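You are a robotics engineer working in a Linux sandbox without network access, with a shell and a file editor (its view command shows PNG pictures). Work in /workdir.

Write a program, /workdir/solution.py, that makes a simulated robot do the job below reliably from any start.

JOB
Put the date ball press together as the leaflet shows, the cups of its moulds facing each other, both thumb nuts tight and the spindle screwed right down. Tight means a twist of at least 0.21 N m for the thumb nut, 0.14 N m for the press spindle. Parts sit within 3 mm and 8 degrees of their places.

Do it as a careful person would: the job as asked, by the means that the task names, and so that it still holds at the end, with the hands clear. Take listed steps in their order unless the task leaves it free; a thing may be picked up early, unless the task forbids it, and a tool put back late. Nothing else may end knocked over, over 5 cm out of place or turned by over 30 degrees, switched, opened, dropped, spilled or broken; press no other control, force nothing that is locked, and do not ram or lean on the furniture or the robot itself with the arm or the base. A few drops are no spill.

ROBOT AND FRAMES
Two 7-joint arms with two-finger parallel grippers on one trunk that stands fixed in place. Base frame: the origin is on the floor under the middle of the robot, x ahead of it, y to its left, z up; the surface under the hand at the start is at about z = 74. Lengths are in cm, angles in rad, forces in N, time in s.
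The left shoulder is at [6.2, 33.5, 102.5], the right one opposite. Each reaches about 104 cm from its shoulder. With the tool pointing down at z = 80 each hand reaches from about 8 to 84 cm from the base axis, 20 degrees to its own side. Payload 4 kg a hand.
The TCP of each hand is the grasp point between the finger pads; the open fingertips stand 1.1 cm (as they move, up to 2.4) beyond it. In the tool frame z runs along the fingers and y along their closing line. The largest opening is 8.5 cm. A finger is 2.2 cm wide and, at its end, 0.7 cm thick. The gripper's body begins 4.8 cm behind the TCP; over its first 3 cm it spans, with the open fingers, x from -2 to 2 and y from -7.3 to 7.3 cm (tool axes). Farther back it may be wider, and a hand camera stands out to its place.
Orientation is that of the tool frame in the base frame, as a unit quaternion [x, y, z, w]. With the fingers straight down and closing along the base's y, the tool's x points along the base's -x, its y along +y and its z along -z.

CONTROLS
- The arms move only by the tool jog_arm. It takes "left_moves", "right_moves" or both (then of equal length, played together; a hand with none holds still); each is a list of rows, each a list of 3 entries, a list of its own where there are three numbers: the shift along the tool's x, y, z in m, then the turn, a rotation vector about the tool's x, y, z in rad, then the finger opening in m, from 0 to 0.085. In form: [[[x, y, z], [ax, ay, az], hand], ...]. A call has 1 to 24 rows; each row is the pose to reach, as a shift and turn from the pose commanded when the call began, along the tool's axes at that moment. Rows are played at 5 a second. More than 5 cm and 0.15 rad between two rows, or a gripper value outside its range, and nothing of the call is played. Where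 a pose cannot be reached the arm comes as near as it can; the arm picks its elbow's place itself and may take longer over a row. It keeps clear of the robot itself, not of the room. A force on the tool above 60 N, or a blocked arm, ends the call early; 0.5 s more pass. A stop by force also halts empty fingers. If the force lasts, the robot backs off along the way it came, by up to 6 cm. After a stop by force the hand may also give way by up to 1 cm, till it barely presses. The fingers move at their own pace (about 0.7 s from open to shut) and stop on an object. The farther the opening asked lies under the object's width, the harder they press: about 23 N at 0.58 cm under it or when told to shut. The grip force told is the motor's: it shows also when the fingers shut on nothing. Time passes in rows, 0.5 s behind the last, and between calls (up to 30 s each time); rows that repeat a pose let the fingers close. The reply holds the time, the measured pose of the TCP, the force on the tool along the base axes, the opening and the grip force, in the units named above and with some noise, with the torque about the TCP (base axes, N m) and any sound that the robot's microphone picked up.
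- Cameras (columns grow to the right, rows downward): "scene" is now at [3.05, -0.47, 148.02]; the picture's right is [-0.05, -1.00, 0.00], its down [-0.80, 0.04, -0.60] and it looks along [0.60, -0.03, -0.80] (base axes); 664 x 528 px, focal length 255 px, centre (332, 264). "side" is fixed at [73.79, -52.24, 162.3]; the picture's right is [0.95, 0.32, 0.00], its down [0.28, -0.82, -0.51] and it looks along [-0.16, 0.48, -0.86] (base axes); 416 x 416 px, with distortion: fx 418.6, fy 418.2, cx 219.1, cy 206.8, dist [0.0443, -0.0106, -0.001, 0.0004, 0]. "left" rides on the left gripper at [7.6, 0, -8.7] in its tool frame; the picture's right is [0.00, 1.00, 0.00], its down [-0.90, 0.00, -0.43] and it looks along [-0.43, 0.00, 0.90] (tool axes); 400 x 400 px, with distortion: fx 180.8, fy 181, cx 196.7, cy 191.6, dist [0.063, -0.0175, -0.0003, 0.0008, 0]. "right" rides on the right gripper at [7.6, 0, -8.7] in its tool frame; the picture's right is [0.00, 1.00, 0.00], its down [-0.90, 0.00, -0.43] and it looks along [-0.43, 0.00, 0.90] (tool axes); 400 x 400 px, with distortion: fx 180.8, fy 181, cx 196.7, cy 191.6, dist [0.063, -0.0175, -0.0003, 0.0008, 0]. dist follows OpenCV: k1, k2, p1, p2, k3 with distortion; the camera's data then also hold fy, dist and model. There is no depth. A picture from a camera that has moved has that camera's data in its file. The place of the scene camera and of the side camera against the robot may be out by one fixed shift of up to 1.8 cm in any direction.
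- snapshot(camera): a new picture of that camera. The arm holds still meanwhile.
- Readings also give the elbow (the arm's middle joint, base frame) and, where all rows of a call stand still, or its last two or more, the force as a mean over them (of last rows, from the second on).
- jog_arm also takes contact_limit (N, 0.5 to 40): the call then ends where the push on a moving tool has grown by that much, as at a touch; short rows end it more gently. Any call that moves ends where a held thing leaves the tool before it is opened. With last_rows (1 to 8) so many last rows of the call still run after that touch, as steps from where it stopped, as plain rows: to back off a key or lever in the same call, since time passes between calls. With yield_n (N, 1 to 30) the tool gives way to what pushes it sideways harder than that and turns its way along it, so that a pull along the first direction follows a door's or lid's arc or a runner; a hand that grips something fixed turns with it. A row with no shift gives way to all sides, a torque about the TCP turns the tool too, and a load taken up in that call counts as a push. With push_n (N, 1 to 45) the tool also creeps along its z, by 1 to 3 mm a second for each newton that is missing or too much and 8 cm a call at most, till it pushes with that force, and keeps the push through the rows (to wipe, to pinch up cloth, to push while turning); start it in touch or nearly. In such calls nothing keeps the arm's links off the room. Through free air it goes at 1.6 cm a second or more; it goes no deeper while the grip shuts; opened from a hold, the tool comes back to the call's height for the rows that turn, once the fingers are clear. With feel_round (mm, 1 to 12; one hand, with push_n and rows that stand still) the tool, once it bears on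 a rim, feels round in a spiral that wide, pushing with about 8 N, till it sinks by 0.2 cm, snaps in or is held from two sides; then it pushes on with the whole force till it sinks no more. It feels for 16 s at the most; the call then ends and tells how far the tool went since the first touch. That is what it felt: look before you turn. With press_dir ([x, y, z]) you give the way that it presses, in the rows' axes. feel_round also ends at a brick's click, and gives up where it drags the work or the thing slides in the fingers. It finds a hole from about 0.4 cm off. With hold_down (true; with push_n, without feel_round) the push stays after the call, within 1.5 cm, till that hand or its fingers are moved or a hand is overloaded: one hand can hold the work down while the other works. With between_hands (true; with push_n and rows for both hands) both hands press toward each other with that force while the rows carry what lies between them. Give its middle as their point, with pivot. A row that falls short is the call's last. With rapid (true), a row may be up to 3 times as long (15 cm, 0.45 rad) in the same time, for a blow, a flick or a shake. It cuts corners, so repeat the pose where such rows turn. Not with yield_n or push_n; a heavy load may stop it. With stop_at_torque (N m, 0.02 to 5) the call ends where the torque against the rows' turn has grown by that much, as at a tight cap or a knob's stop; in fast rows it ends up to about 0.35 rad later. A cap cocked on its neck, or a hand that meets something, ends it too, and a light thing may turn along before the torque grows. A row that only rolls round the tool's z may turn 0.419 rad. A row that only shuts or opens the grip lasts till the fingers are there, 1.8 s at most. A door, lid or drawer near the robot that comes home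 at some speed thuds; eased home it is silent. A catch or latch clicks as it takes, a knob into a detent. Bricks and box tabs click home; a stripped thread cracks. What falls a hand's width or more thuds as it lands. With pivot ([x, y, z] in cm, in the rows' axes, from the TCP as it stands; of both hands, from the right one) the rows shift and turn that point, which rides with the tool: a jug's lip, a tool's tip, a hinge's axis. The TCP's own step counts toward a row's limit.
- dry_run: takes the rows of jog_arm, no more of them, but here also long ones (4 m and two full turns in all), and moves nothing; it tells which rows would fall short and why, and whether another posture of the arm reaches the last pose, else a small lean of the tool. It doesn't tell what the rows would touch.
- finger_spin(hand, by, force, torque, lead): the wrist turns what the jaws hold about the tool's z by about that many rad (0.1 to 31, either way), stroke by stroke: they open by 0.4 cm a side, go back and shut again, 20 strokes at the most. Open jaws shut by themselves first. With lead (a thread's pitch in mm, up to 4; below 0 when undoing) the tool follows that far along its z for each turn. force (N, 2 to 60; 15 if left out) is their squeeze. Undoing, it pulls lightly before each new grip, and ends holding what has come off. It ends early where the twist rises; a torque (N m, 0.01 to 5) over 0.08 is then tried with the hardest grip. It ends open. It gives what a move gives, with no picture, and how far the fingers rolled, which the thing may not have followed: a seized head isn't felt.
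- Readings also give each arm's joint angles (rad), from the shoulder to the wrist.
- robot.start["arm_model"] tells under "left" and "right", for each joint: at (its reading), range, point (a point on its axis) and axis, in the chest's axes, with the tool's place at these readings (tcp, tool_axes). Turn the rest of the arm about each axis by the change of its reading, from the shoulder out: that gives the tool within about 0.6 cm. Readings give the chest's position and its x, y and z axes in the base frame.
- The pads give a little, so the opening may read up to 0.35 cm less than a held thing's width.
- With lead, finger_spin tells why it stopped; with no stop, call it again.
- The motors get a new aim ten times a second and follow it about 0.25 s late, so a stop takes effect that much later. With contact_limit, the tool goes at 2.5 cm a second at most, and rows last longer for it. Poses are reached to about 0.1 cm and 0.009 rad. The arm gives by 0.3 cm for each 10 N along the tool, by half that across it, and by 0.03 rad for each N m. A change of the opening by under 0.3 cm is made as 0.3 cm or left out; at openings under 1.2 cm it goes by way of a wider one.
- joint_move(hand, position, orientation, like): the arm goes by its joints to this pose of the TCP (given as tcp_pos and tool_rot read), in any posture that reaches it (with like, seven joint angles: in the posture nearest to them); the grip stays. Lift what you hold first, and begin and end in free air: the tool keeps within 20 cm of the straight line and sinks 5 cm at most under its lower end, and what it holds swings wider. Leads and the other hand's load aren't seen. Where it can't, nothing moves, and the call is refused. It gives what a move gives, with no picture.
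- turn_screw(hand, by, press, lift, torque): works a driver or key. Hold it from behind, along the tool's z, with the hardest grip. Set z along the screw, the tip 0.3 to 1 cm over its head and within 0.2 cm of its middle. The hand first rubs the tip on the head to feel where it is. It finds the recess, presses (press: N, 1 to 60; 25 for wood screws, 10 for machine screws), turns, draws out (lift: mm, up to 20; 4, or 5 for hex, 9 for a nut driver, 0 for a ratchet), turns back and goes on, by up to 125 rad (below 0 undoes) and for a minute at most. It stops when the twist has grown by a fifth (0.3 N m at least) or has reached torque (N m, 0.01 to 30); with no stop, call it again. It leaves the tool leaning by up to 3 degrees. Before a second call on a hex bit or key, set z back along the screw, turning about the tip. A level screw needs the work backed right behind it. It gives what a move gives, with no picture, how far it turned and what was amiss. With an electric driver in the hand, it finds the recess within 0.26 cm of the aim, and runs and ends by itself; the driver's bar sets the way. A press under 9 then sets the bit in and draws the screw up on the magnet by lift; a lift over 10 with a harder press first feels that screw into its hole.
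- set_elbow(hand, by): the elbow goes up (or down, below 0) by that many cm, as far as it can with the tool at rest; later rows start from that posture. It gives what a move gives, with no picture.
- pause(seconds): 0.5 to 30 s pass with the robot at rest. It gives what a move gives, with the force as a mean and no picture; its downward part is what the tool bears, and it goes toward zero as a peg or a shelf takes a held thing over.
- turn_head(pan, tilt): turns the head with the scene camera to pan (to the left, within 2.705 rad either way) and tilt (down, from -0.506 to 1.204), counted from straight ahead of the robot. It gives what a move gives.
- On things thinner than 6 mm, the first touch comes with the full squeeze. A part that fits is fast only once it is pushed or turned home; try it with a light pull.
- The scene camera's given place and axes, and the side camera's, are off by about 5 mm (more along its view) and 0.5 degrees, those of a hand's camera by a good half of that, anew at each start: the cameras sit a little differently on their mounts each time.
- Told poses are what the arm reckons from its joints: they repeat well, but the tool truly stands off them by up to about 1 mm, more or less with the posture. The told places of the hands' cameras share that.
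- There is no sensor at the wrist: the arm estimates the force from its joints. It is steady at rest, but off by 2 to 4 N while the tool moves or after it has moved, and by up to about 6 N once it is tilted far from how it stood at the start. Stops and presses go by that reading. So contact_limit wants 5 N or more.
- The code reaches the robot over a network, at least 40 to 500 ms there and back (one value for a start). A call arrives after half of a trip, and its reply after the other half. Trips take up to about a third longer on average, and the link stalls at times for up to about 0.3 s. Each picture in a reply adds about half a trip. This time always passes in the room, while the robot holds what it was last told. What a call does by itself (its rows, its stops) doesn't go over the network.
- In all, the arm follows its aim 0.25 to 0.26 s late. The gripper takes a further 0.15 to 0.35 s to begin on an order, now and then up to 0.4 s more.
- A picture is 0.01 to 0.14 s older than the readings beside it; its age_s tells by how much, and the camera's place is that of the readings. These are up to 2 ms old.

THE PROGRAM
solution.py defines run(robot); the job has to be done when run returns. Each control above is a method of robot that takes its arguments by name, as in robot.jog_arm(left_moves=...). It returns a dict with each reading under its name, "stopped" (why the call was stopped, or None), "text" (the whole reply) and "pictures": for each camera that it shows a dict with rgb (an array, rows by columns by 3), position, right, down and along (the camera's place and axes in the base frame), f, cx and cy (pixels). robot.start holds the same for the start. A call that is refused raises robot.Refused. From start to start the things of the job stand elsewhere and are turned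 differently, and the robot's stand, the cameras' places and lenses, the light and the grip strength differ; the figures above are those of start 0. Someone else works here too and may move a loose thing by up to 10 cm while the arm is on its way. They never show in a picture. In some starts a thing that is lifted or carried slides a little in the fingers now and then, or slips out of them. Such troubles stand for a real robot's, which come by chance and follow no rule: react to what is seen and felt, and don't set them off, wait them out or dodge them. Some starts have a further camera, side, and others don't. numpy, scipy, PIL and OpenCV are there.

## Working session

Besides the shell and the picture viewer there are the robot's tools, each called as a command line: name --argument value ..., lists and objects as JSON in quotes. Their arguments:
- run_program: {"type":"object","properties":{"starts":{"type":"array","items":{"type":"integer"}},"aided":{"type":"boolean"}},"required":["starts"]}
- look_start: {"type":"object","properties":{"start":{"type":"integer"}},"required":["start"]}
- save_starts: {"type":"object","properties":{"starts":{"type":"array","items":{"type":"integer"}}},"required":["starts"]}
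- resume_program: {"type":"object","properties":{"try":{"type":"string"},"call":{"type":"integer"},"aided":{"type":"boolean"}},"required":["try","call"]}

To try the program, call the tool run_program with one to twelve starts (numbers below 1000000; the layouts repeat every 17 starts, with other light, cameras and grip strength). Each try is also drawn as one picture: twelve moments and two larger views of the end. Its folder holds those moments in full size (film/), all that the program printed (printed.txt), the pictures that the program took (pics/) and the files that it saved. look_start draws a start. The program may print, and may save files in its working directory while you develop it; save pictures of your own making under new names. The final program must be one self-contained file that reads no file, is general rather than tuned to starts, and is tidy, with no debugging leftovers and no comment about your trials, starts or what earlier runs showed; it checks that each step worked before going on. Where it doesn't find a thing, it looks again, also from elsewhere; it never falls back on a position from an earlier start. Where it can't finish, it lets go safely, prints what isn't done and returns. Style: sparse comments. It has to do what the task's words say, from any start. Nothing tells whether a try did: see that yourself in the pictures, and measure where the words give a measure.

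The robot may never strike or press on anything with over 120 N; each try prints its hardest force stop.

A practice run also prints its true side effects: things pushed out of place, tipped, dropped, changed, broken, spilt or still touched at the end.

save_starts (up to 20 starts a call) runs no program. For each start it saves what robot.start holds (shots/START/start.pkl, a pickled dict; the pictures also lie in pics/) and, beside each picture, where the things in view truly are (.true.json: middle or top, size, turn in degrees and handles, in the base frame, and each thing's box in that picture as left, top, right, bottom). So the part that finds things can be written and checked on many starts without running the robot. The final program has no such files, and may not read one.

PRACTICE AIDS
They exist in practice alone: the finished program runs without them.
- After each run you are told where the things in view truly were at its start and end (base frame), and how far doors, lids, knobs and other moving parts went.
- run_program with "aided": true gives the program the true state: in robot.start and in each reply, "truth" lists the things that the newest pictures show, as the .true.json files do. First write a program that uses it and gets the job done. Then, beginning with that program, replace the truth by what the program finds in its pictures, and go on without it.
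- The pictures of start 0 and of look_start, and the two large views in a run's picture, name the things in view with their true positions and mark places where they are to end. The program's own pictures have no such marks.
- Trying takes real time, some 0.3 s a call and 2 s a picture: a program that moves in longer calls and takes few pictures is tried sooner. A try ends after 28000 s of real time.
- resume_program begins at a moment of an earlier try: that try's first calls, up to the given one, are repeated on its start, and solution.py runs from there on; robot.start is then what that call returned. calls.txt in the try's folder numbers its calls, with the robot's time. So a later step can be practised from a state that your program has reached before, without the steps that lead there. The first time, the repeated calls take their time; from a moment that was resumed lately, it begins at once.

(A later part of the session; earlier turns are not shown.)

```bash
cd /workdir && ls dev dev/src runs | head -120 && wc -l dev/src/* solution.py
```

```text
dev:
base0.py
base1.py
base2.py
build.sh
cam0.py
data.py
e1.py
e10.py
e11.py
e12.py
e13.py
e14.py
e15.py
e2.py
e3.py
e4.py
e5.py
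e6.py
e7.py
e8.py
e9.py
ed.py
g1.py
harness.py
kin.py
lib.py
mont.py
old_gather_solution.py
sets.py
show.sh
src
sum.sh
t0.py
t1.py
t10.py
t11.py
t12.py
t13.py
t14.py
t15.py
t16.py
t17.py
t18.py
t19.py
t2.py
t20.py
t21.py
t22.py
t3.py
t4.py
t5.py
t6.py
t7.py
t8.py
t9.py

dev/src:
a_geom.py
b_shapes.py
c_vision.py
d_scene.py
e_arm.py
f_grasp.py
g_job.py

runs:
002_start4
003_start4
004_start4
005_start4
006_start4
007_start4
008_start4
009_start4
010_start4
011_start4
012_start4
013_start4
014_start4
015_start4
016_start4
017_start4
018_start4
019_start21
019_start22
020_start21
020_start30
021_start34
021_start35
021_start36
021_start37
021_start39
021_start40
021_start41
021_start44
021_start45
021_start47
021_start48
021_start50
022_start34
022_start36
022_start37
022_start39
022_start48
022_start50
023_start34
023_start37
023_start50
024_start34
024_start35
024_start36
024_start37
024_start38
024_start39
024_start40
024_start41
024_start44
024_start47
024_start48
   117 dev/src/a_geom.py
   222 dev/src/b_shapes.py
   321 dev/src/c_vision.py
   179 dev/src/d_scene.py
   331 dev/src/e_arm.py
    81 dev/src/f_grasp.py
   419 dev/src/g_job.py
  1758 solution.py
  3428 total
```

```bash
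cd /workdir && cat dev/src/a_*.py dev/src/b_*.py dev/src/g_*.py
```

```text
"""Assembles the date ball press. Lengths are in cm, in the base frame unless named otherwise."""
from contextlib import suppress
from functools import cached_property, lru_cache
from typing import NamedTuple

import cv2
import numpy as np
from scipy import ndimage
from scipy.linalg import block_diag
from scipy.spatial.transform import Rotation

X, Y, UP = np.eye(3)
TABLE = 74.0
rad = np.radians


class Trouble(Exception):
    """A step went wrong; it may be tried again."""


class OutOfReach(Trouble):
    """An arm could not make a move."""


class Lost(Exception):
    """A thing is nowhere to be seen."""


# ---------------------------------------------------------------- geometry

def unit(v):
    v = np.asarray(v, float)
    return v / np.maximum(np.linalg.norm(v, axis=-1, keepdims=True), 1e-12)


def turn(w):
    return Rotation.from_rotvec(w).as_matrix()


def turn_between(a, b):
    axis = np.cross(a, b)
    if np.linalg.norm(axis) < 1e-9:
        axis = np.cross(a, X if abs(a[0]) < 0.9 else Y)
    return turn(unit(axis) * angle(a, b))


def ramp(value, zero, one):
    return np.clip((value - zero) / (one - zero), 0, 1)


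def steps(first, last, spacing):
    """The middles of equal pieces of an interval."""
    n = max(1, round(abs(last - first) / spacing))
    return first + (np.arange(n) + 0.5) * (last - first) / n


def grid(*ranges):
    return np.stack(np.meshgrid(*ranges, indexing="ij"), -1).reshape(-1, len(ranges)).astype(float)


def angle(a, b):
    return float(np.arccos(np.clip(unit(a) @ unit(b), -1, 1)))


def heading(yaw):
    return np.array([np.cos(yaw), np.sin(yaw), 0.0])


def pointing_down(yaw, pitch=0.0):
    """Tool axes; the camera looks along the yaw, and a positive pitch raises it."""
    return turn(yaw * UP) @ np.diag([-1.0, 1.0, -1.0]) @ turn(pitch * Y)


class Pose:
    def __init__(self, p=(0, 0, 0), R=np.eye(3)):
        self.p, self.R = np.array(p, float), np.array(R, float)

    def __call__(self, points):
        return np.asarray(points, float) @ self.R.T + self.p

    def __matmul__(self, other):
        return Pose(self(other.p), self.R @ other.R)

    def __add__(self, shift):
        return Pose(self.p + shift, self.R)

    def back(self, distance):
        return self + -distance * self.axis

    @property
    def inverse(self):
        return Pose(-self.R.T @ self.p, self.R.T)

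    @property
    def axis(self):
        return self.R[:, 2]

    @property
    def yaw(self):
        return float(np.arctan2(self.R[1, 0], self.R[0, 0]))

    @property
    def tilt(self):
        return angle(self.axis, UP)

    def nudged(self, step):
        return Pose(self.p + step[:3], turn(step[3:]) @ self.R)

    def step_to(self, other):
        return np.r_[other.p - self.p, Rotation.from_matrix(other.R @ self.R.T).as_rotvec()]

    def distance(self, other):
        return float(np.linalg.norm(other.p - self.p))


def level(x, y, z, yaw=0.0):
    return Pose([x, y, z], turn(yaw * UP))


# ---------------------------------------------------------------- shapes

# A solid is a row: middle (3), axes (9), half sizes (3), and 1 for a cylinder about its z or 0 for a box.
def solid(middle, size, is_round=False, R=np.eye(3)):
    return np.r_[middle, np.ravel(R), np.asarray(size) / 2, is_round][None]


def moved(solids, pose):
    axes = (pose.R @ solids[:, 3:12].reshape(-1, 3, 3)).reshape(-1, 9)
    return np.c_[pose(solids[:, :3]), axes, solids[:, 12:]]


def grown(solids, by):
    return solids + np.r_[np.zeros(12), by * np.ones(3), 0]


def corners(solids):
    box = grid([-1, 0, 1], [-1, 0, 1], [-1, 1])
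    disc = np.c_[unit(box[:, :2]), box[:, 2]]
    local = np.where(solids[:, 15, None, None] > 0, disc, box) * solids[:, None, 12:15]
    return (local @ solids[:, 3:12].reshape(-1, 3, 3).transpose(0, 2, 1) + solids[:, None, :3]).reshape(-1, 3)


def within(points, solids):
    """The points in the frame of each solid: solids by points by 3."""
    return (points[None] - solids[:, None, :3]) @ solids[:, 3:12].reshape(-1, 3, 3)


def distances(points, solids):
    """Signed distance from each point to the nearest solid."""
    local, is_round = within(points, solids), solids[:, 15] > 0
    out = np.abs(local) - solids[:, None, 12:15]
    out[is_round, :, 0] = np.hypot(local[is_round, :, 0], local[is_round, :, 1]) - solids[is_round, 12:13]
    out[is_round, :, 1] = -1e3
    return (np.linalg.norm(np.maximum(out, 0), axis=2) + np.minimum(out.max(2), 0)).min(0, initial=1e3)


def hidden(points, eye, solids):
    """Which points lie behind a solid, seen from the eye."""
    start, half, is_round = within(eye[None], solids), solids[:, None, 12:15], solids[:, 15] > 0
    ray = within(points, solids) - start + 1e-9
    near, far = (-np.sign(ray) * half - start) / ray, (np.sign(ray) * half - start) / ray
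    near, far = near.max(2), far.min(2)
    s, d = start[is_round, :, :2], ray[is_round, :, :2]
    a, b = (d * d).sum(2), (s * d).sum(2)
    root = np.sqrt(np.maximum(b * b - a * ((s * s).sum(2) - half[is_round, :, 0] ** 2), 0))
    near[is_round] = np.maximum(near[is_round], (-b - root) / a)
    far[is_round] = np.minimum(far[is_round], (-b + root) / a)
    return (np.maximum(near, 0) < np.minimum(far, 1)).any(0)


COLOURS = GREY, BRASS, ORANGE, GREEN, WOOD, BLACK, SPECK = range(7)


class Shape:
    """Solids, edge points (place, tangent, outward, radius of a rounded edge, weight) and coloured skin points."""

    def __init__(self, spacing=0.5, coiled=False):
        self.spacing, self.coiled = spacing, coiled
        self.solids, self.cores = np.zeros((0, 16)), np.zeros((0, 16))
        self.edges, self.skin = np.zeros((0, 11)), np.zeros((0, 4))

    def _edge(self, points, tangents, weight, outward=(0, 0, 0), radius=0.0):
        rows = np.zeros((len(points), 11))
        rows[:, :3], rows[:, 3:6], rows[:, 6:] = points, unit(tangents), [*outward, radius, weight]
        self.edges = np.vstack([self.edges, rows])

    def _body(self, body, skin, colour, shrink=0.06):
        self.solids, self.cores = np.vstack([self.solids, body]), np.vstack([self.cores, grown(body, np.negative(shrink))])
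        if colour is not None:
            self.skin = np.vstack([self.skin, np.c_[skin, np.full(len(skin), colour)]])
        return self

    def line(self, a, b, weight=1.0, outward=(0, 0, 0), radius=0.0):
        a, b = np.array(a, float), np.array(b, float)
        along = steps(0, 1, self.spacing / np.linalg.norm(b - a))
        for r in {radius, -radius}:
            self._edge(a + along[:, None] * (b - a), b - a, weight, outward, r)
        return self

    def ring(self, x, z, diameter, weight=1.0, y=0.0, lobes=0.0, wire=0.0):
        t = steps(0, 2 * np.pi, min(2 * min(self.spacing, 0.5) / diameter, 0.4))
        r = diameter / 2 + lobes * (np.cos(6 * t) - 1)
        points = np.c_[x + r * np.cos(t), y + r * np.sin(t), np.full(len(t), z)]
        for radius in {wire, -wire}:
            self._edge(points, np.roll(points, -1, 0) - np.roll(points, 1, 0), weight, radius=radius)
        return self

    def box(self, length, width, low, high, colour, rounding=0.0, under=0.3):
        middle, size, skin = np.array([0, 0, (low + high) / 2]), np.array([length, width, high - low]), []
        for k, axis in enumerate(np.eye(3)):
            for corner in grid(*[[0] if i == k else [-1, 1] for i in range(3)]):
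                ends = [middle + (corner + end * axis) * (size / 2 - rounding) for end in (-1, 1)]
                self.line(*ends, 1.0 if corner[2] > 0 else under, unit(corner) * (rounding > 0), rounding)
            skin.append(middle + grid(*[[-s / 2, s / 2] if i == k else steps(-s / 2, s / 2, 2.5 * self.spacing)
                                        for i, s in enumerate(size)]))
        return self._body(solid(middle, size), np.vstack(skin), colour, 0.06 + rounding / 3)

    def cylinder(self, x, low, high, diameter, colour, top=1.0, side=1.0, bottom=1.0, y=0.0, lobes=0.0):
        r = diameter / 2 - lobes
        self.ring(x, high, diameter, top, y, lobes).ring(x, low, diameter, bottom, y, lobes)
        self.line([x, y, low], [x, y, high], side, radius=r)
        t, z = grid(steps(0, 2 * np.pi, 0.8), np.r_[low, steps(low, high, 1.2), high]).T
        reach = np.where((z == low) | (z == high), 0.68 * r, r - lobes)
        body = solid([x, y, (low + high) / 2], [diameter, diameter, high - low], True)
        return self._body(body, np.c_[x + reach * np.cos(t), y + reach * np.sin(t), z], colour, [0.06 + 2 * lobes] * 2 + [0.06 + lobes])

    def add(self, other, pose):
        e = other.edges
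        edges = np.c_[pose(e[:, :3]), e[:, 3:6] @ pose.R.T, e[:, 6:9] @ pose.R.T, e[:, 9], e[:, 10] * (not other.coiled)]
        self.edges = np.vstack([self.edges, edges])
        self.skin = np.vstack([self.skin, np.c_[pose(other.skin[:, :3]), other.skin[:, 3]]])
        self.solids = np.vstack([self.solids, moved(other.solids, pose)])
        self.cores = np.vstack([self.cores, moved(other.cores, pose)])
        return self

    def depth(self, R):
        """How far the shape reaches below its origin when turned by R."""
        return float(-(np.vstack([self.edges[:, :3], corners(self.solids)]) @ R[2]).min())


POST, STUD_TOP, SHOULDER, PLATE = 7.8, 12.3, 9.8, 1.8


def base_shape():
    shape = Shape(0.7).box(22, 10, 0, PLATE, GREEN, rounding=0.3, under=1.0)
    for x in (-POST, POST):
        shape.cylinder(x, PLATE, SHOULDER, 1.2, None, top=0.3, side=0.2, bottom=0.0)
        shape.cylinder(x, SHOULDER, STUD_TOP, 0.8, None, top=0.6, side=0.6, bottom=0.0)
    return shape


def plate_shape(width, thickness, hole, colour, cups=0):
    """A mould or the bar; cups is the side (1 top, -1 underside) that has them."""
    shape = Shape(0.7).box(18.8, width, -thickness / 2, thickness / 2, colour)
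    for x, side in grid([-POST, POST], [-1, 1]):
        shape.ring(x, side * thickness / 2, hole)
    for x in (-4, 0, 4) if cups else ():
        shape.ring(x, cups * thickness / 2, 3.4)
    return shape


def spring_shape():
    shape = Shape(0.3, coiled=True).cylinder(0, -1.2, 1.2, 1.75, SPECK, top=0.6, side=0.3, bottom=0.6)
    for z in steps(-1.1, 1.1, 0.25):
        shape.ring(0, z, 1.75)
    return shape.ring(0, 1.2, 1.25, 0.6).ring(0, -1.2, 1.25, 0.6)


def spring_outline():
    shape = Shape(0.2).cylinder(0, -1.0, 1.0, 1.45, GREY, top=0, side=0, bottom=0)
    return shape.line(-1.09 * UP, 1.09 * UP, 0.35, radius=0.91).ring(0, -1.09, 1.6, wire=0.11).ring(0, 1.09, 1.6, wire=0.11)


def nut_shape():
    shape = Shape(0.35).cylinder(0, -0.5, 0.5, 2.8, BRASS, side=0.7, bottom=0.7)
    return shape.cylinder(0, -1.0, -0.5, 1.6, BRASS, top=0.2).ring(0, 0.5, 0.85, 0.7).ring(0, -1.0, 0.85, 0.7)


def spindle_shape():
    shape = Shape(0.45).cylinder(0, -0.7, 0.7, 4.6, BLACK, top=0.8, side=0.5, bottom=0.8, lobes=0.16)
    shape.cylinder(0, -1.3, -0.7, 1.9, BLACK, top=0.0, side=0.5, bottom=0.5)
    return shape.cylinder(0, -5.9, -1.3, 1.0, GREY, top=0.0, side=1.5)


def peg_board_shape():
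    shape = Shape(1.2).box(25, 17, 0, 1, WOOD).add(HOLDER, level(-7.5, 0, 0))
    for y in (-4, 4):
        shape.cylinder(8, 1, 2.2, 0.9, None, top=0.3, side=0.0, bottom=0.0, y=y)
    return shape


def leaflet_shape():
    sheet = Shape(1.5).box(29.7, 42, -0.4, 0, GREY, under=0.0)
    return Shape().add(sheet, Pose([7.1, 0, 13.3], turn(-rad(62) * Y)))


HOLDER = Shape(0.35).cylinder(0, 1, 3.2, 3.1, WOOD, top=0.7, side=0.3, bottom=0.2).ring(0, 3.2, 1.2, 2.0)
SHAPES = {
    "leaflet": leaflet_shape(),
    "mould board": Shape(1.2).box(25, 22, 0, 1, WOOD),
    "peg board": peg_board_shape(),
    "holder": HOLDER,
    "base": base_shape(),
    "lower mould": plate_shape(5, 2.2, 1.33, GREY, cups=1),
    "upper mould": plate_shape(5, 2.2, 1.33, ORANGE, cups=-1).cylinder(0, 1.1, 1.4, 2.4, GREY, side=0, bottom=0),
    "bar": plate_shape(3, 1.2, 0.9, GREY).cylinder(0, 0.6, 1.6, 2.4, BRASS, side=0.5, bottom=0.3).ring(0, 1.6, 1.15, 0.5),
    "spindle": spindle_shape(),
    "nut": nut_shape(),
    "spring": spring_shape(),
}
# A spring is found by its coils, but checked by its outline.
OUTLINES = {**SHAPES, "spring": spring_outline()}


def tip_length(gap):
    return -3.25 + np.sqrt(5.7 ** 2 - (gap / 2 - 0.52) ** 2)


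@lru_cache(maxsize=64)
def hand_solids(gap):
    """In the tool frame: twelve solids of the fingers and palm, then the body, camera and wrist."""
    inner, tip = gap / 2, tip_length(gap)
    rows = []
    for side in (-1, 1):
        for depth, y0, y1, z0, z1 in ((2.2, inner, inner + 0.75, tip - 0.8, tip),
                                      (2.2, inner, inner + 1.3, tip - 3.8, tip - 0.8),
                                      (2.6, inner + 0.3, inner + 2.0, tip - 5.0, tip - 3.6),
                                      (2.6, inner + 1.0, inner + 3.0, tip - 9.0, tip - 4.3)):
            rows.append(solid([0, side * (y0 + y1) / 2, (z0 + z1) / 2], [depth, y1 - y0, z1 - z0]))
        a, b = np.array([0, side * 1.3, -7.5]), np.array([0, side * (inner + 0.7), tip - 4.4])
        rows.append(solid((a + b) / 2, [3.9, 1.3, np.linalg.norm(b - a)], R=turn_between(UP, b - a)))
    rows += [solid([0, 0, -6.3], [1.8, 4.4, 3]),
             solid([0, 0, -7.7], [4, 8.6, 4.6]),
             solid([0, 0, -12.5], [7.6, 7.6, 9], True),
             solid([-4.5, 0, -10.15], [2.2, 3.5, 4.5]),
             solid([3, 0, -15], [9, 9, 4]),
             solid([0, 0, -27], [9.4, 9.4, 20], True),
             solid([7.97, 0, -9.9], [2.3, 2.3, 3.1], R=turn(-0.46 * Y))]
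    return np.vstack(rows)


# ---------------------------------------------------------------- the job

# In the leaflet's order: each part, with its place along the base and its height when put on.
STEPS = (("lower mould", 0, 2.9), ("spring", POST, 5.2), ("spring", -POST, 5.2), ("upper mould", 0, 7.5),
         ("bar", 0, 10.4), ("nut", POST, 12.95), ("nut", -POST, 12.95), ("spindle", 0, 15.9))
# Pitch (mm), the twist to run down to (N m), and the height when tight.
THREADS = {"nut": (1.25, 0.27, 12.15), "spindle": (1.5, 0.2, 14.9)}
SURVEY = ((48, 34, 20, 0), (67, 38, 20, -8), (66, 18, 0, -8), (50, 10, 0, 0))
ORBIT = ((0, 0, 0, 26), (10, 15, 5, 24), (60, 12, 5, 24), (90, -12, 0, 24),
         (120, 0, -5, 28), (180, 12, 0, 24), (180, -12, -5, 26), (240, 0, 5, 26))
NEAR = 54
TRIES = 12


def trail(pose, post, goal):
    """The poses that the base takes as one post is drawn to the goal."""
    back, poses = unit((pose.p - post) * [1, 1, 0]), []
    for head, after in zip(np.linspace(post, goal, 13), np.linspace(post, goal, 13)[1:]):
        back = unit(head + 14 * back - after)
        poses.append(level(*(after + POST * back)[:2], TABLE, np.arctan2(back[1], back[0])))
    return poses


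class Job:
    def __init__(self, robot):
        self.link, self.scene = Link(robot), Scene()
        self.arms = [Arm(self.link, side, self.scene) for side in ("left", "right")]
        self.active, self.done = self.arms[0], 0

    @property
    def press(self):
        return self.scene.all("base")[0]
< truncated lines 374-450 >
..., [arm.look()], self.scene.cover(thing),
                                     trust([0.5, 0.5, 0.03, 0.02, 0.02, 0.05]))[0]
        if quality < max(0.7 * CONVINCING[thing.kind], 0.3):
            raise Trouble(f"the {thing.kind} is no longer where it was")

    # ------------------------------------------------ getting ready

    def draw_near(self):
        """Draws the base by a post to where both hands can work on it from straight above."""
        press = self.press
        self.find(press)
        while press.pose.p[0] > NEAR:
            others = np.vstack([thing.points for thing in self.scene.others(press)])

            def merit(goal):
                gaps = [distances(others, moved(press.shape.solids, pose)).min() for pose in trail(press.pose, near_post(), goal)]
                return min(*gaps, 3) + min(gaps[-1], 7) / 2 - abs(goal[1]) / 10

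            def near_post():
                return min(press.pose([[POST, 0, 8.3], [-POST, 0, 8.3]]), key=lambda post: post[0])

            goal = max((np.array([40, y, TABLE + 8.3]) for y in range(-12, 13, 2)), key=merit)
            arm, way = self.arm_for(near_post()), near_post() - goal
            R = pointing_down(np.arctan2(way[1], way[0]) + arm.sign * np.pi / 2)
            arm.open(4.5)
            arm.travel(Pose(near_post(), R).back(11), Pose(near_post(), R), Pose(goal, R))
            self.look_again(arm, press)
            self.close_on(arm, Pose(near_post(), R), 1.2, "post")
            try:
                arm.glide(Pose(goal, R), 1.5)
            finally:
                press.pose = trail(press.pose, near_post(), arm.pose.p * [1, 1, 0] + goal[2] * UP)[-1]
                self.withdraw(arm, 4.5, 10)
            self.find(press)

    def calibrate(self):
        press = self.press
        for arm in self.arms:
            self.use(arm).open(8.5)
            views = [arm.aim_at(press.pose.p + 6 * UP, distance, sideways, rad(yaw) * arm.sign, rad(pitch))
                     for yaw, pitch, sideways, distance in ORBIT]
            cover = self.scene.cover(press)
            press.pose = calibrate(press.shape, self.scene.fit(press, press.pose, views)[1], views, cover)
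            if min(agreement(press.shape, press.pose, [view], cover) for view in views) < 0.2:
                arm.camera.mount = Pose()
                raise Trouble("the views of the base do not agree")

    def get_ready(self):
        self.scene.take_stock(self.survey())
        self.draw_near()
        self.calibrate()
        self.scene.take_stock(self.survey())

    # ------------------------------------------------ handling

    def withdraw(self, arm, opening, distance=BACK):
        if arm.load:
            arm.let_go()
        arm.open(min(opening, 8.5))
        arm.glide(arm.pose.back(distance), 2.0)

    def close_on(self, arm, tool, width, name):
        opening, start = arm.opening, tool.back((tool.p - arm.pose.p) @ tool.axis)
        arm.adjust(start)
        arm.glide(tool.back(2.0), 1.0, limit=7) or arm.glide(tool, 0.25, limit=7)
        if (tool.p - arm.pose.p) @ tool.axis > 0.45:
            arm.glide(start, 1.5)
            raise Trouble(f"the fingers met something on their way to the {name}")
        if abs(arm.shut() - width) > 0.45:
            gap = arm.gap
            self.withdraw(arm, opening)
            raise Trouble(f"the fingers closed to {gap:.1f} cm on the {name}")

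    def fetch(self, thing, arm=None):
        """Picks a thing up, if possible in a grasp fit for mounting it; gives the arm that has it."""
        arm = arm or self.find(thing)
        grasp = choose_grasp(arm, thing)
        if not (grasp and grasp.direct):
            second = choose_grasp(self.other(arm), thing)
            if second and (not grasp or second.cost < grasp.cost - 1):
                arm, grasp = self.use(self.other(arm)), second
        if not grasp:
            raise Trouble(f"the hands have no room to take the {thing.kind}")
        relative = thing.pose.inverse @ grasp.tool
        arm.open(grasp.opening)
        arm.travel(grasp.tool.back(BACK), grasp.tool)
        self.look_again(arm, thing)
        thing.failed_grasps.append(grasp.tool.R)
        self.close_on(arm, thing.pose @ relative, grasp.grip.width, thing.kind)
        thing.failed_grasps.clear()
        arm.take(thing, grasp)
        start = arm.pose
        if arm.glide(start + 1.5 * UP, 0.3, limit=12):
            arm.glide(start, 0.5, limit=12)
            self.withdraw(arm, grasp.opening)
            raise Trouble(f"the {thing.kind} does not come away")
        arm.glide(arm.way_up(arm.pose)[0], 2.0)
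        arm.look()
        return arm

    def set_down(self, arm):
        """Lays the load on a free part of the table, as nearly at rest as the hand can lean."""
        thing, solids, options = arm.load, self.scene.solids(), []
        at_rest = rad(SPINDLE_AT_REST) * (thing.kind == "spindle")
        for yaw in range(0, 360, 30):
            R = pointing_down(rad(yaw))
            axis = R @ arm.hold.axis
            about = np.cross(axis, UP) if abs(axis[2]) < 0.99 else R[:, 1]
            R = turn(unit(about) * np.clip(angle(axis, UP) - at_rest, -rad(50), rad(50))) @ R
            for x, y in grid(range(38, 57, 6), range(10, 53, 6)):
                tool = Pose([x, y * arm.sign, 0], R)
                tool += (TABLE - arm.lowest(tool)) * UP
                free = distances(corners(arm.body(tool)), solids).min()
                options.append((min(free, 6) - tool.distance(arm.pose) / 30 - angle(R[:, 0], arm.pose.R[:, 0]) / 2, tool))
        for _, tool in sorted(options, key=lambda option: -option[0]):
            if self.scene.room(arm.body(tool))[1] > 1.5 and arm.can_go(tool + 3 * UP, tool):
                arm.travel(tool + 3 * UP, tool)
                arm.lower(3.6)
                thing.upset = True
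                self.withdraw(arm, arm.gap + 2)
                return
        raise Trouble(f"there is no room to lay the {thing.kind} down")

    # ------------------------------------------------ mounting

    def seating(self, arm, R, place):
        """The pose of the tool, turned least from R, that has the load at its place."""
        seat = self.press.pose @ place
        R = turn_between(R @ arm.hold.axis, UP) @ R
        if arm.load.kind in PLATES:
            R = turn(((seat.yaw - Pose(R=R @ arm.hold.R).yaw + np.pi / 2) % np.pi - np.pi / 2) * UP) @ R
        return Pose(seat.p - R @ arm.hold.p, R)

    def way_in(self, arm, place):
        """The best poses for mounting the load: two to look from, one over its place, and where it is let go."""
        options, hand, is_plate = [], hand_solids(round(arm.gap + 1.2, 1)), arm.load.kind in PLATES
        rise = (STUD_TOP + arm.load.shape.depth(np.eye(3)) + 0.8 - place.p[2]) * UP
        for yaw in range(0, 360, 180 if is_plate else 20):
            tool = self.seating(arm, pointing_down(self.press.pose.yaw + rad(yaw)), place)
            for short in (0, 0.4, 0.8, 1.2) if arm.load.kind == "spring" else (0,):
                room = min(self.scene.room(moved(hand, tool + short * UP)))
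                if room > 0.25:
                    options.append((short - min(room, 1.5) / 2 + angle(tool.R[:, 1], arm.pose.R[:, 1]) / 3, tool, short))
                    break
        for _, tool, short in sorted(options, key=lambda option: option[0]):
            aside = tool.R[:, 1] * (9 if is_plate else 4)
            poses = [tool + shift for shift in (rise + aside + 1.5 * UP, rise - aside + 1.5 * UP, rise, short * UP)]
            if arm.can_go(*poses):
                return poses, rise, short * UP
        arm.can_mount = False
        raise Trouble(f"the {arm.load.kind} cannot be brought to its place in this grasp")

    def mount(self, arm, place):
        kind, press, views = arm.load.kind, self.press, []
        poses, rise, short = self.way_in(arm, place)
        for k in range(3):
            arm.travel(*poses[k:])
            views.append(arm.look())
        if not arm.can_mount:
            raise Trouble(f"the {kind} has shifted in the fingers")
        quality, pose = self.scene.fit(press, press.pose, views)
        if quality < CONVINCING["base"]:
            raise Trouble("the press is no longer where it was")
        press.pose = pose
        tool = self.seating(arm, arm.pose.R, place)
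        arm.adjust(tool + rise)
        is_on = self.start_thread(arm, tool) if kind in THREADS else self.push_home(arm, tool + short)
        if not is_on and not arm.glide(arm.pose + (tool.p + rise - arm.pose.p)[2] * UP, 0.3, limit=10):
            raise Trouble(f"the {kind} did not go on")
        self.withdraw(arm, arm.gap + 1.2, 3)

    def push_home(self, arm, tool):
        """Lowers the load, and feels for the way on wherever it comes to bear too early."""
        def height():
            return arm.pose.p[2] - tool.p[2]

        is_spring = arm.load.kind == "spring"
        for _ in range(3):
            bears = arm.lower(height() + (0 if is_spring else 0.7))
            before = height()
            if before > 0.5:
                arm.feel_round(3)
            if not 0.5 < height() < before - 0.2:
                break
        return (bears or is_spring) and height() < 0.5 and np.linalg.norm((arm.pose.p - tool.p)[:2]) < 0.7

    def start_thread(self, arm, tool):
        """Sets the load onto its thread, which has taken it once it withstands a light pull."""
        for radius in (0, 3, 5):
            if not arm.lower(arm.pose.p[2] - tool.p[2] + 0.8):
                return False
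            if radius:
                arm.feel_round(radius)
            bearing = arm.pose
            if arm.glide(bearing + 0.9 * UP, 0.1, limit=6) and arm.pose.distance(bearing) < 0.25:
                arm.glide(bearing, 0.2, limit=6)
                return True
            arm.adjust(tool + 1.2 * UP)
        return False

    def look_at_press(self, part, place):
        """Two close views of a place on the press, whose pose they correct."""
        for _ in range(2):
            arm, press, seat = self.active, self.press, self.press.pose @ place
            arm.open(8.5)
            views = [arm.aim_at(seat.p, 24 if part.kind in PLATES else 18, sideways, arm.sign * 1.1, rad(-20)) for sideways in (-5, 5)]
            cover = np.vstack([self.scene.cover(press, part), grown(moved(part.shape.solids, seat), -0.1)])
            quality, pose = settle(press.shape, [press.pose], square(1, 0.15), views, cover, LEVEL)[0]
            if quality > CONVINCING["base"]:
                press.pose = pose
                return views
            self.find(press)
        raise Trouble("the press is not seen clearly")

    def height_on_press(self, part, place):
        """Looks for a part on its post or in its hole; gives how far over its place it sits, or None."""
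        views = self.look_at_press(part, place)
        seat = self.press.pose @ place
        spins = (0, 0.26, 0.52, 0.78) if part.kind == "spindle" else (0,)
        shifts = grid([0], [0], np.arange(-0.4, STUD_TOP + 2 - place.p[2] + 4 * (part.kind == "spindle"), 0.1))
        guesses = [seat @ level(0, 0, 0, spin) for spin in spins]
        quality, pose = settle(part.outline, guesses, shifts, views, self.scene.cover(part), trust([0.1, 0.1, 0.5, 0.05, 0.05, 0.1]))[0]
        if quality < 0.42:
            return None
        part.pose = pose
        return pose.p[2] - seat.p[2]

    def screw_down(self, arm, part):
        pitch, twist, _ = THREADS[part.kind]
        grip = GRIPS[part.kind][0]
        tool = Pose(part.pose.p + (tip_length(grip.width) - grip.reaches[0]) * UP, pointing_down(arm.yaw_over(part.pose.p) + arm.sign))
        arm.open(grip.width + 1.6)
        arm.travel(tool.back(BACK), tool)
        self.close_on(arm, tool, grip.width, part.kind)
        rolled, reply = 0.0, {"stopped": None}
        try:
            while rolled < 52 and not reply["stopped"]:
                reply = arm.act("finger_spin", hand=arm.side, by=min(31, 53 - rolled), force=15, torque=twist, lead=pitch)
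                rolled += max(abs(reply["fingers rolled"]), 1)
            if reply["stopped"]:
                arm.act("finger_spin", hand=arm.side, by=1.0, force=15, torque=1.5 * twist, lead=pitch)
        finally:
            self.withdraw(arm, grip.width + 1.6, 4)
        return "twist" in (reply["stopped"] or "")

    def add(self, part, place):
        """One go at a step, from wherever the last one has left the part."""
        holder = next((arm for arm in self.arms if arm.load), None)
        if holder and holder.can_mount:
            self.find(self.press)
            try:
                self.mount(self.use(holder), place)
            finally:
                holder.can_mount = False
        else:
            if holder:
                self.set_down(self.use(holder))
            near = np.linalg.norm((part.pose.p - self.press.pose(place.p))[:2]) < 3
            height = self.height_on_press(part, place) if near else None
            if height is None or height > 0.7:
                holder = self.fetch(part, None if height is None else self.active)
                if not holder.can_mount:
                    raise Trouble(f"the {part.kind} has to be laid down for a better grasp")
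                self.mount(holder, place)
        height = self.height_on_press(part, place)
        if height is None or height > 0.7:
            raise Trouble(f"the {part.kind} is not seen at its place")
        if part.kind in THREADS:
            tight = self.screw_down(self.active, part)
            place = level(*place.p[:2], THREADS[part.kind][2])
            height = self.height_on_press(part, place)
            if not tight or height is None or height > 0.35:
                raise Trouble(f"the {part.kind} is not screwed down")
        self.scene.things.remove(part)
        self.press.shape = Shape().add(self.press.shape, Pose()).add(part.shape, place)

    def next_part(self, kind):
        parts = [arm.load for arm in self.arms if arm.load] or self.scene.all(kind)
        if not parts:
            parts = [Thing(kind, level(60, 0, TABLE))]
            self.scene.things += parts
        return min(parts, key=lambda thing: thing.pose.p[0])

    def work(self):
        self.retry(self.get_ready)
        for kind, x, z in STEPS[self.done:]:
            self.retry(self.add, self.next_part(kind), level(x, 0, z))
            self.done += 1
            print(f"the {kind} is in place")

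    def stand_clear(self):
        for arm in sorted(self.arms, key=lambda arm: arm.sign * arm.pose.p[1]):
            try:
                if arm.load:
                    self.set_down(arm)
                arm.park()
                arm.open(8.5)
            except Trouble as trouble:
                print(trouble)


def run(robot):
    job = Job(robot)
    try:
        job.work()
    except (Trouble, Lost) as trouble:
        print(f"giving up: {trouble}; not done: {', '.join(kind for kind, _, _ in STEPS[job.done:])}")
    finally:
        job.stand_clear()
```

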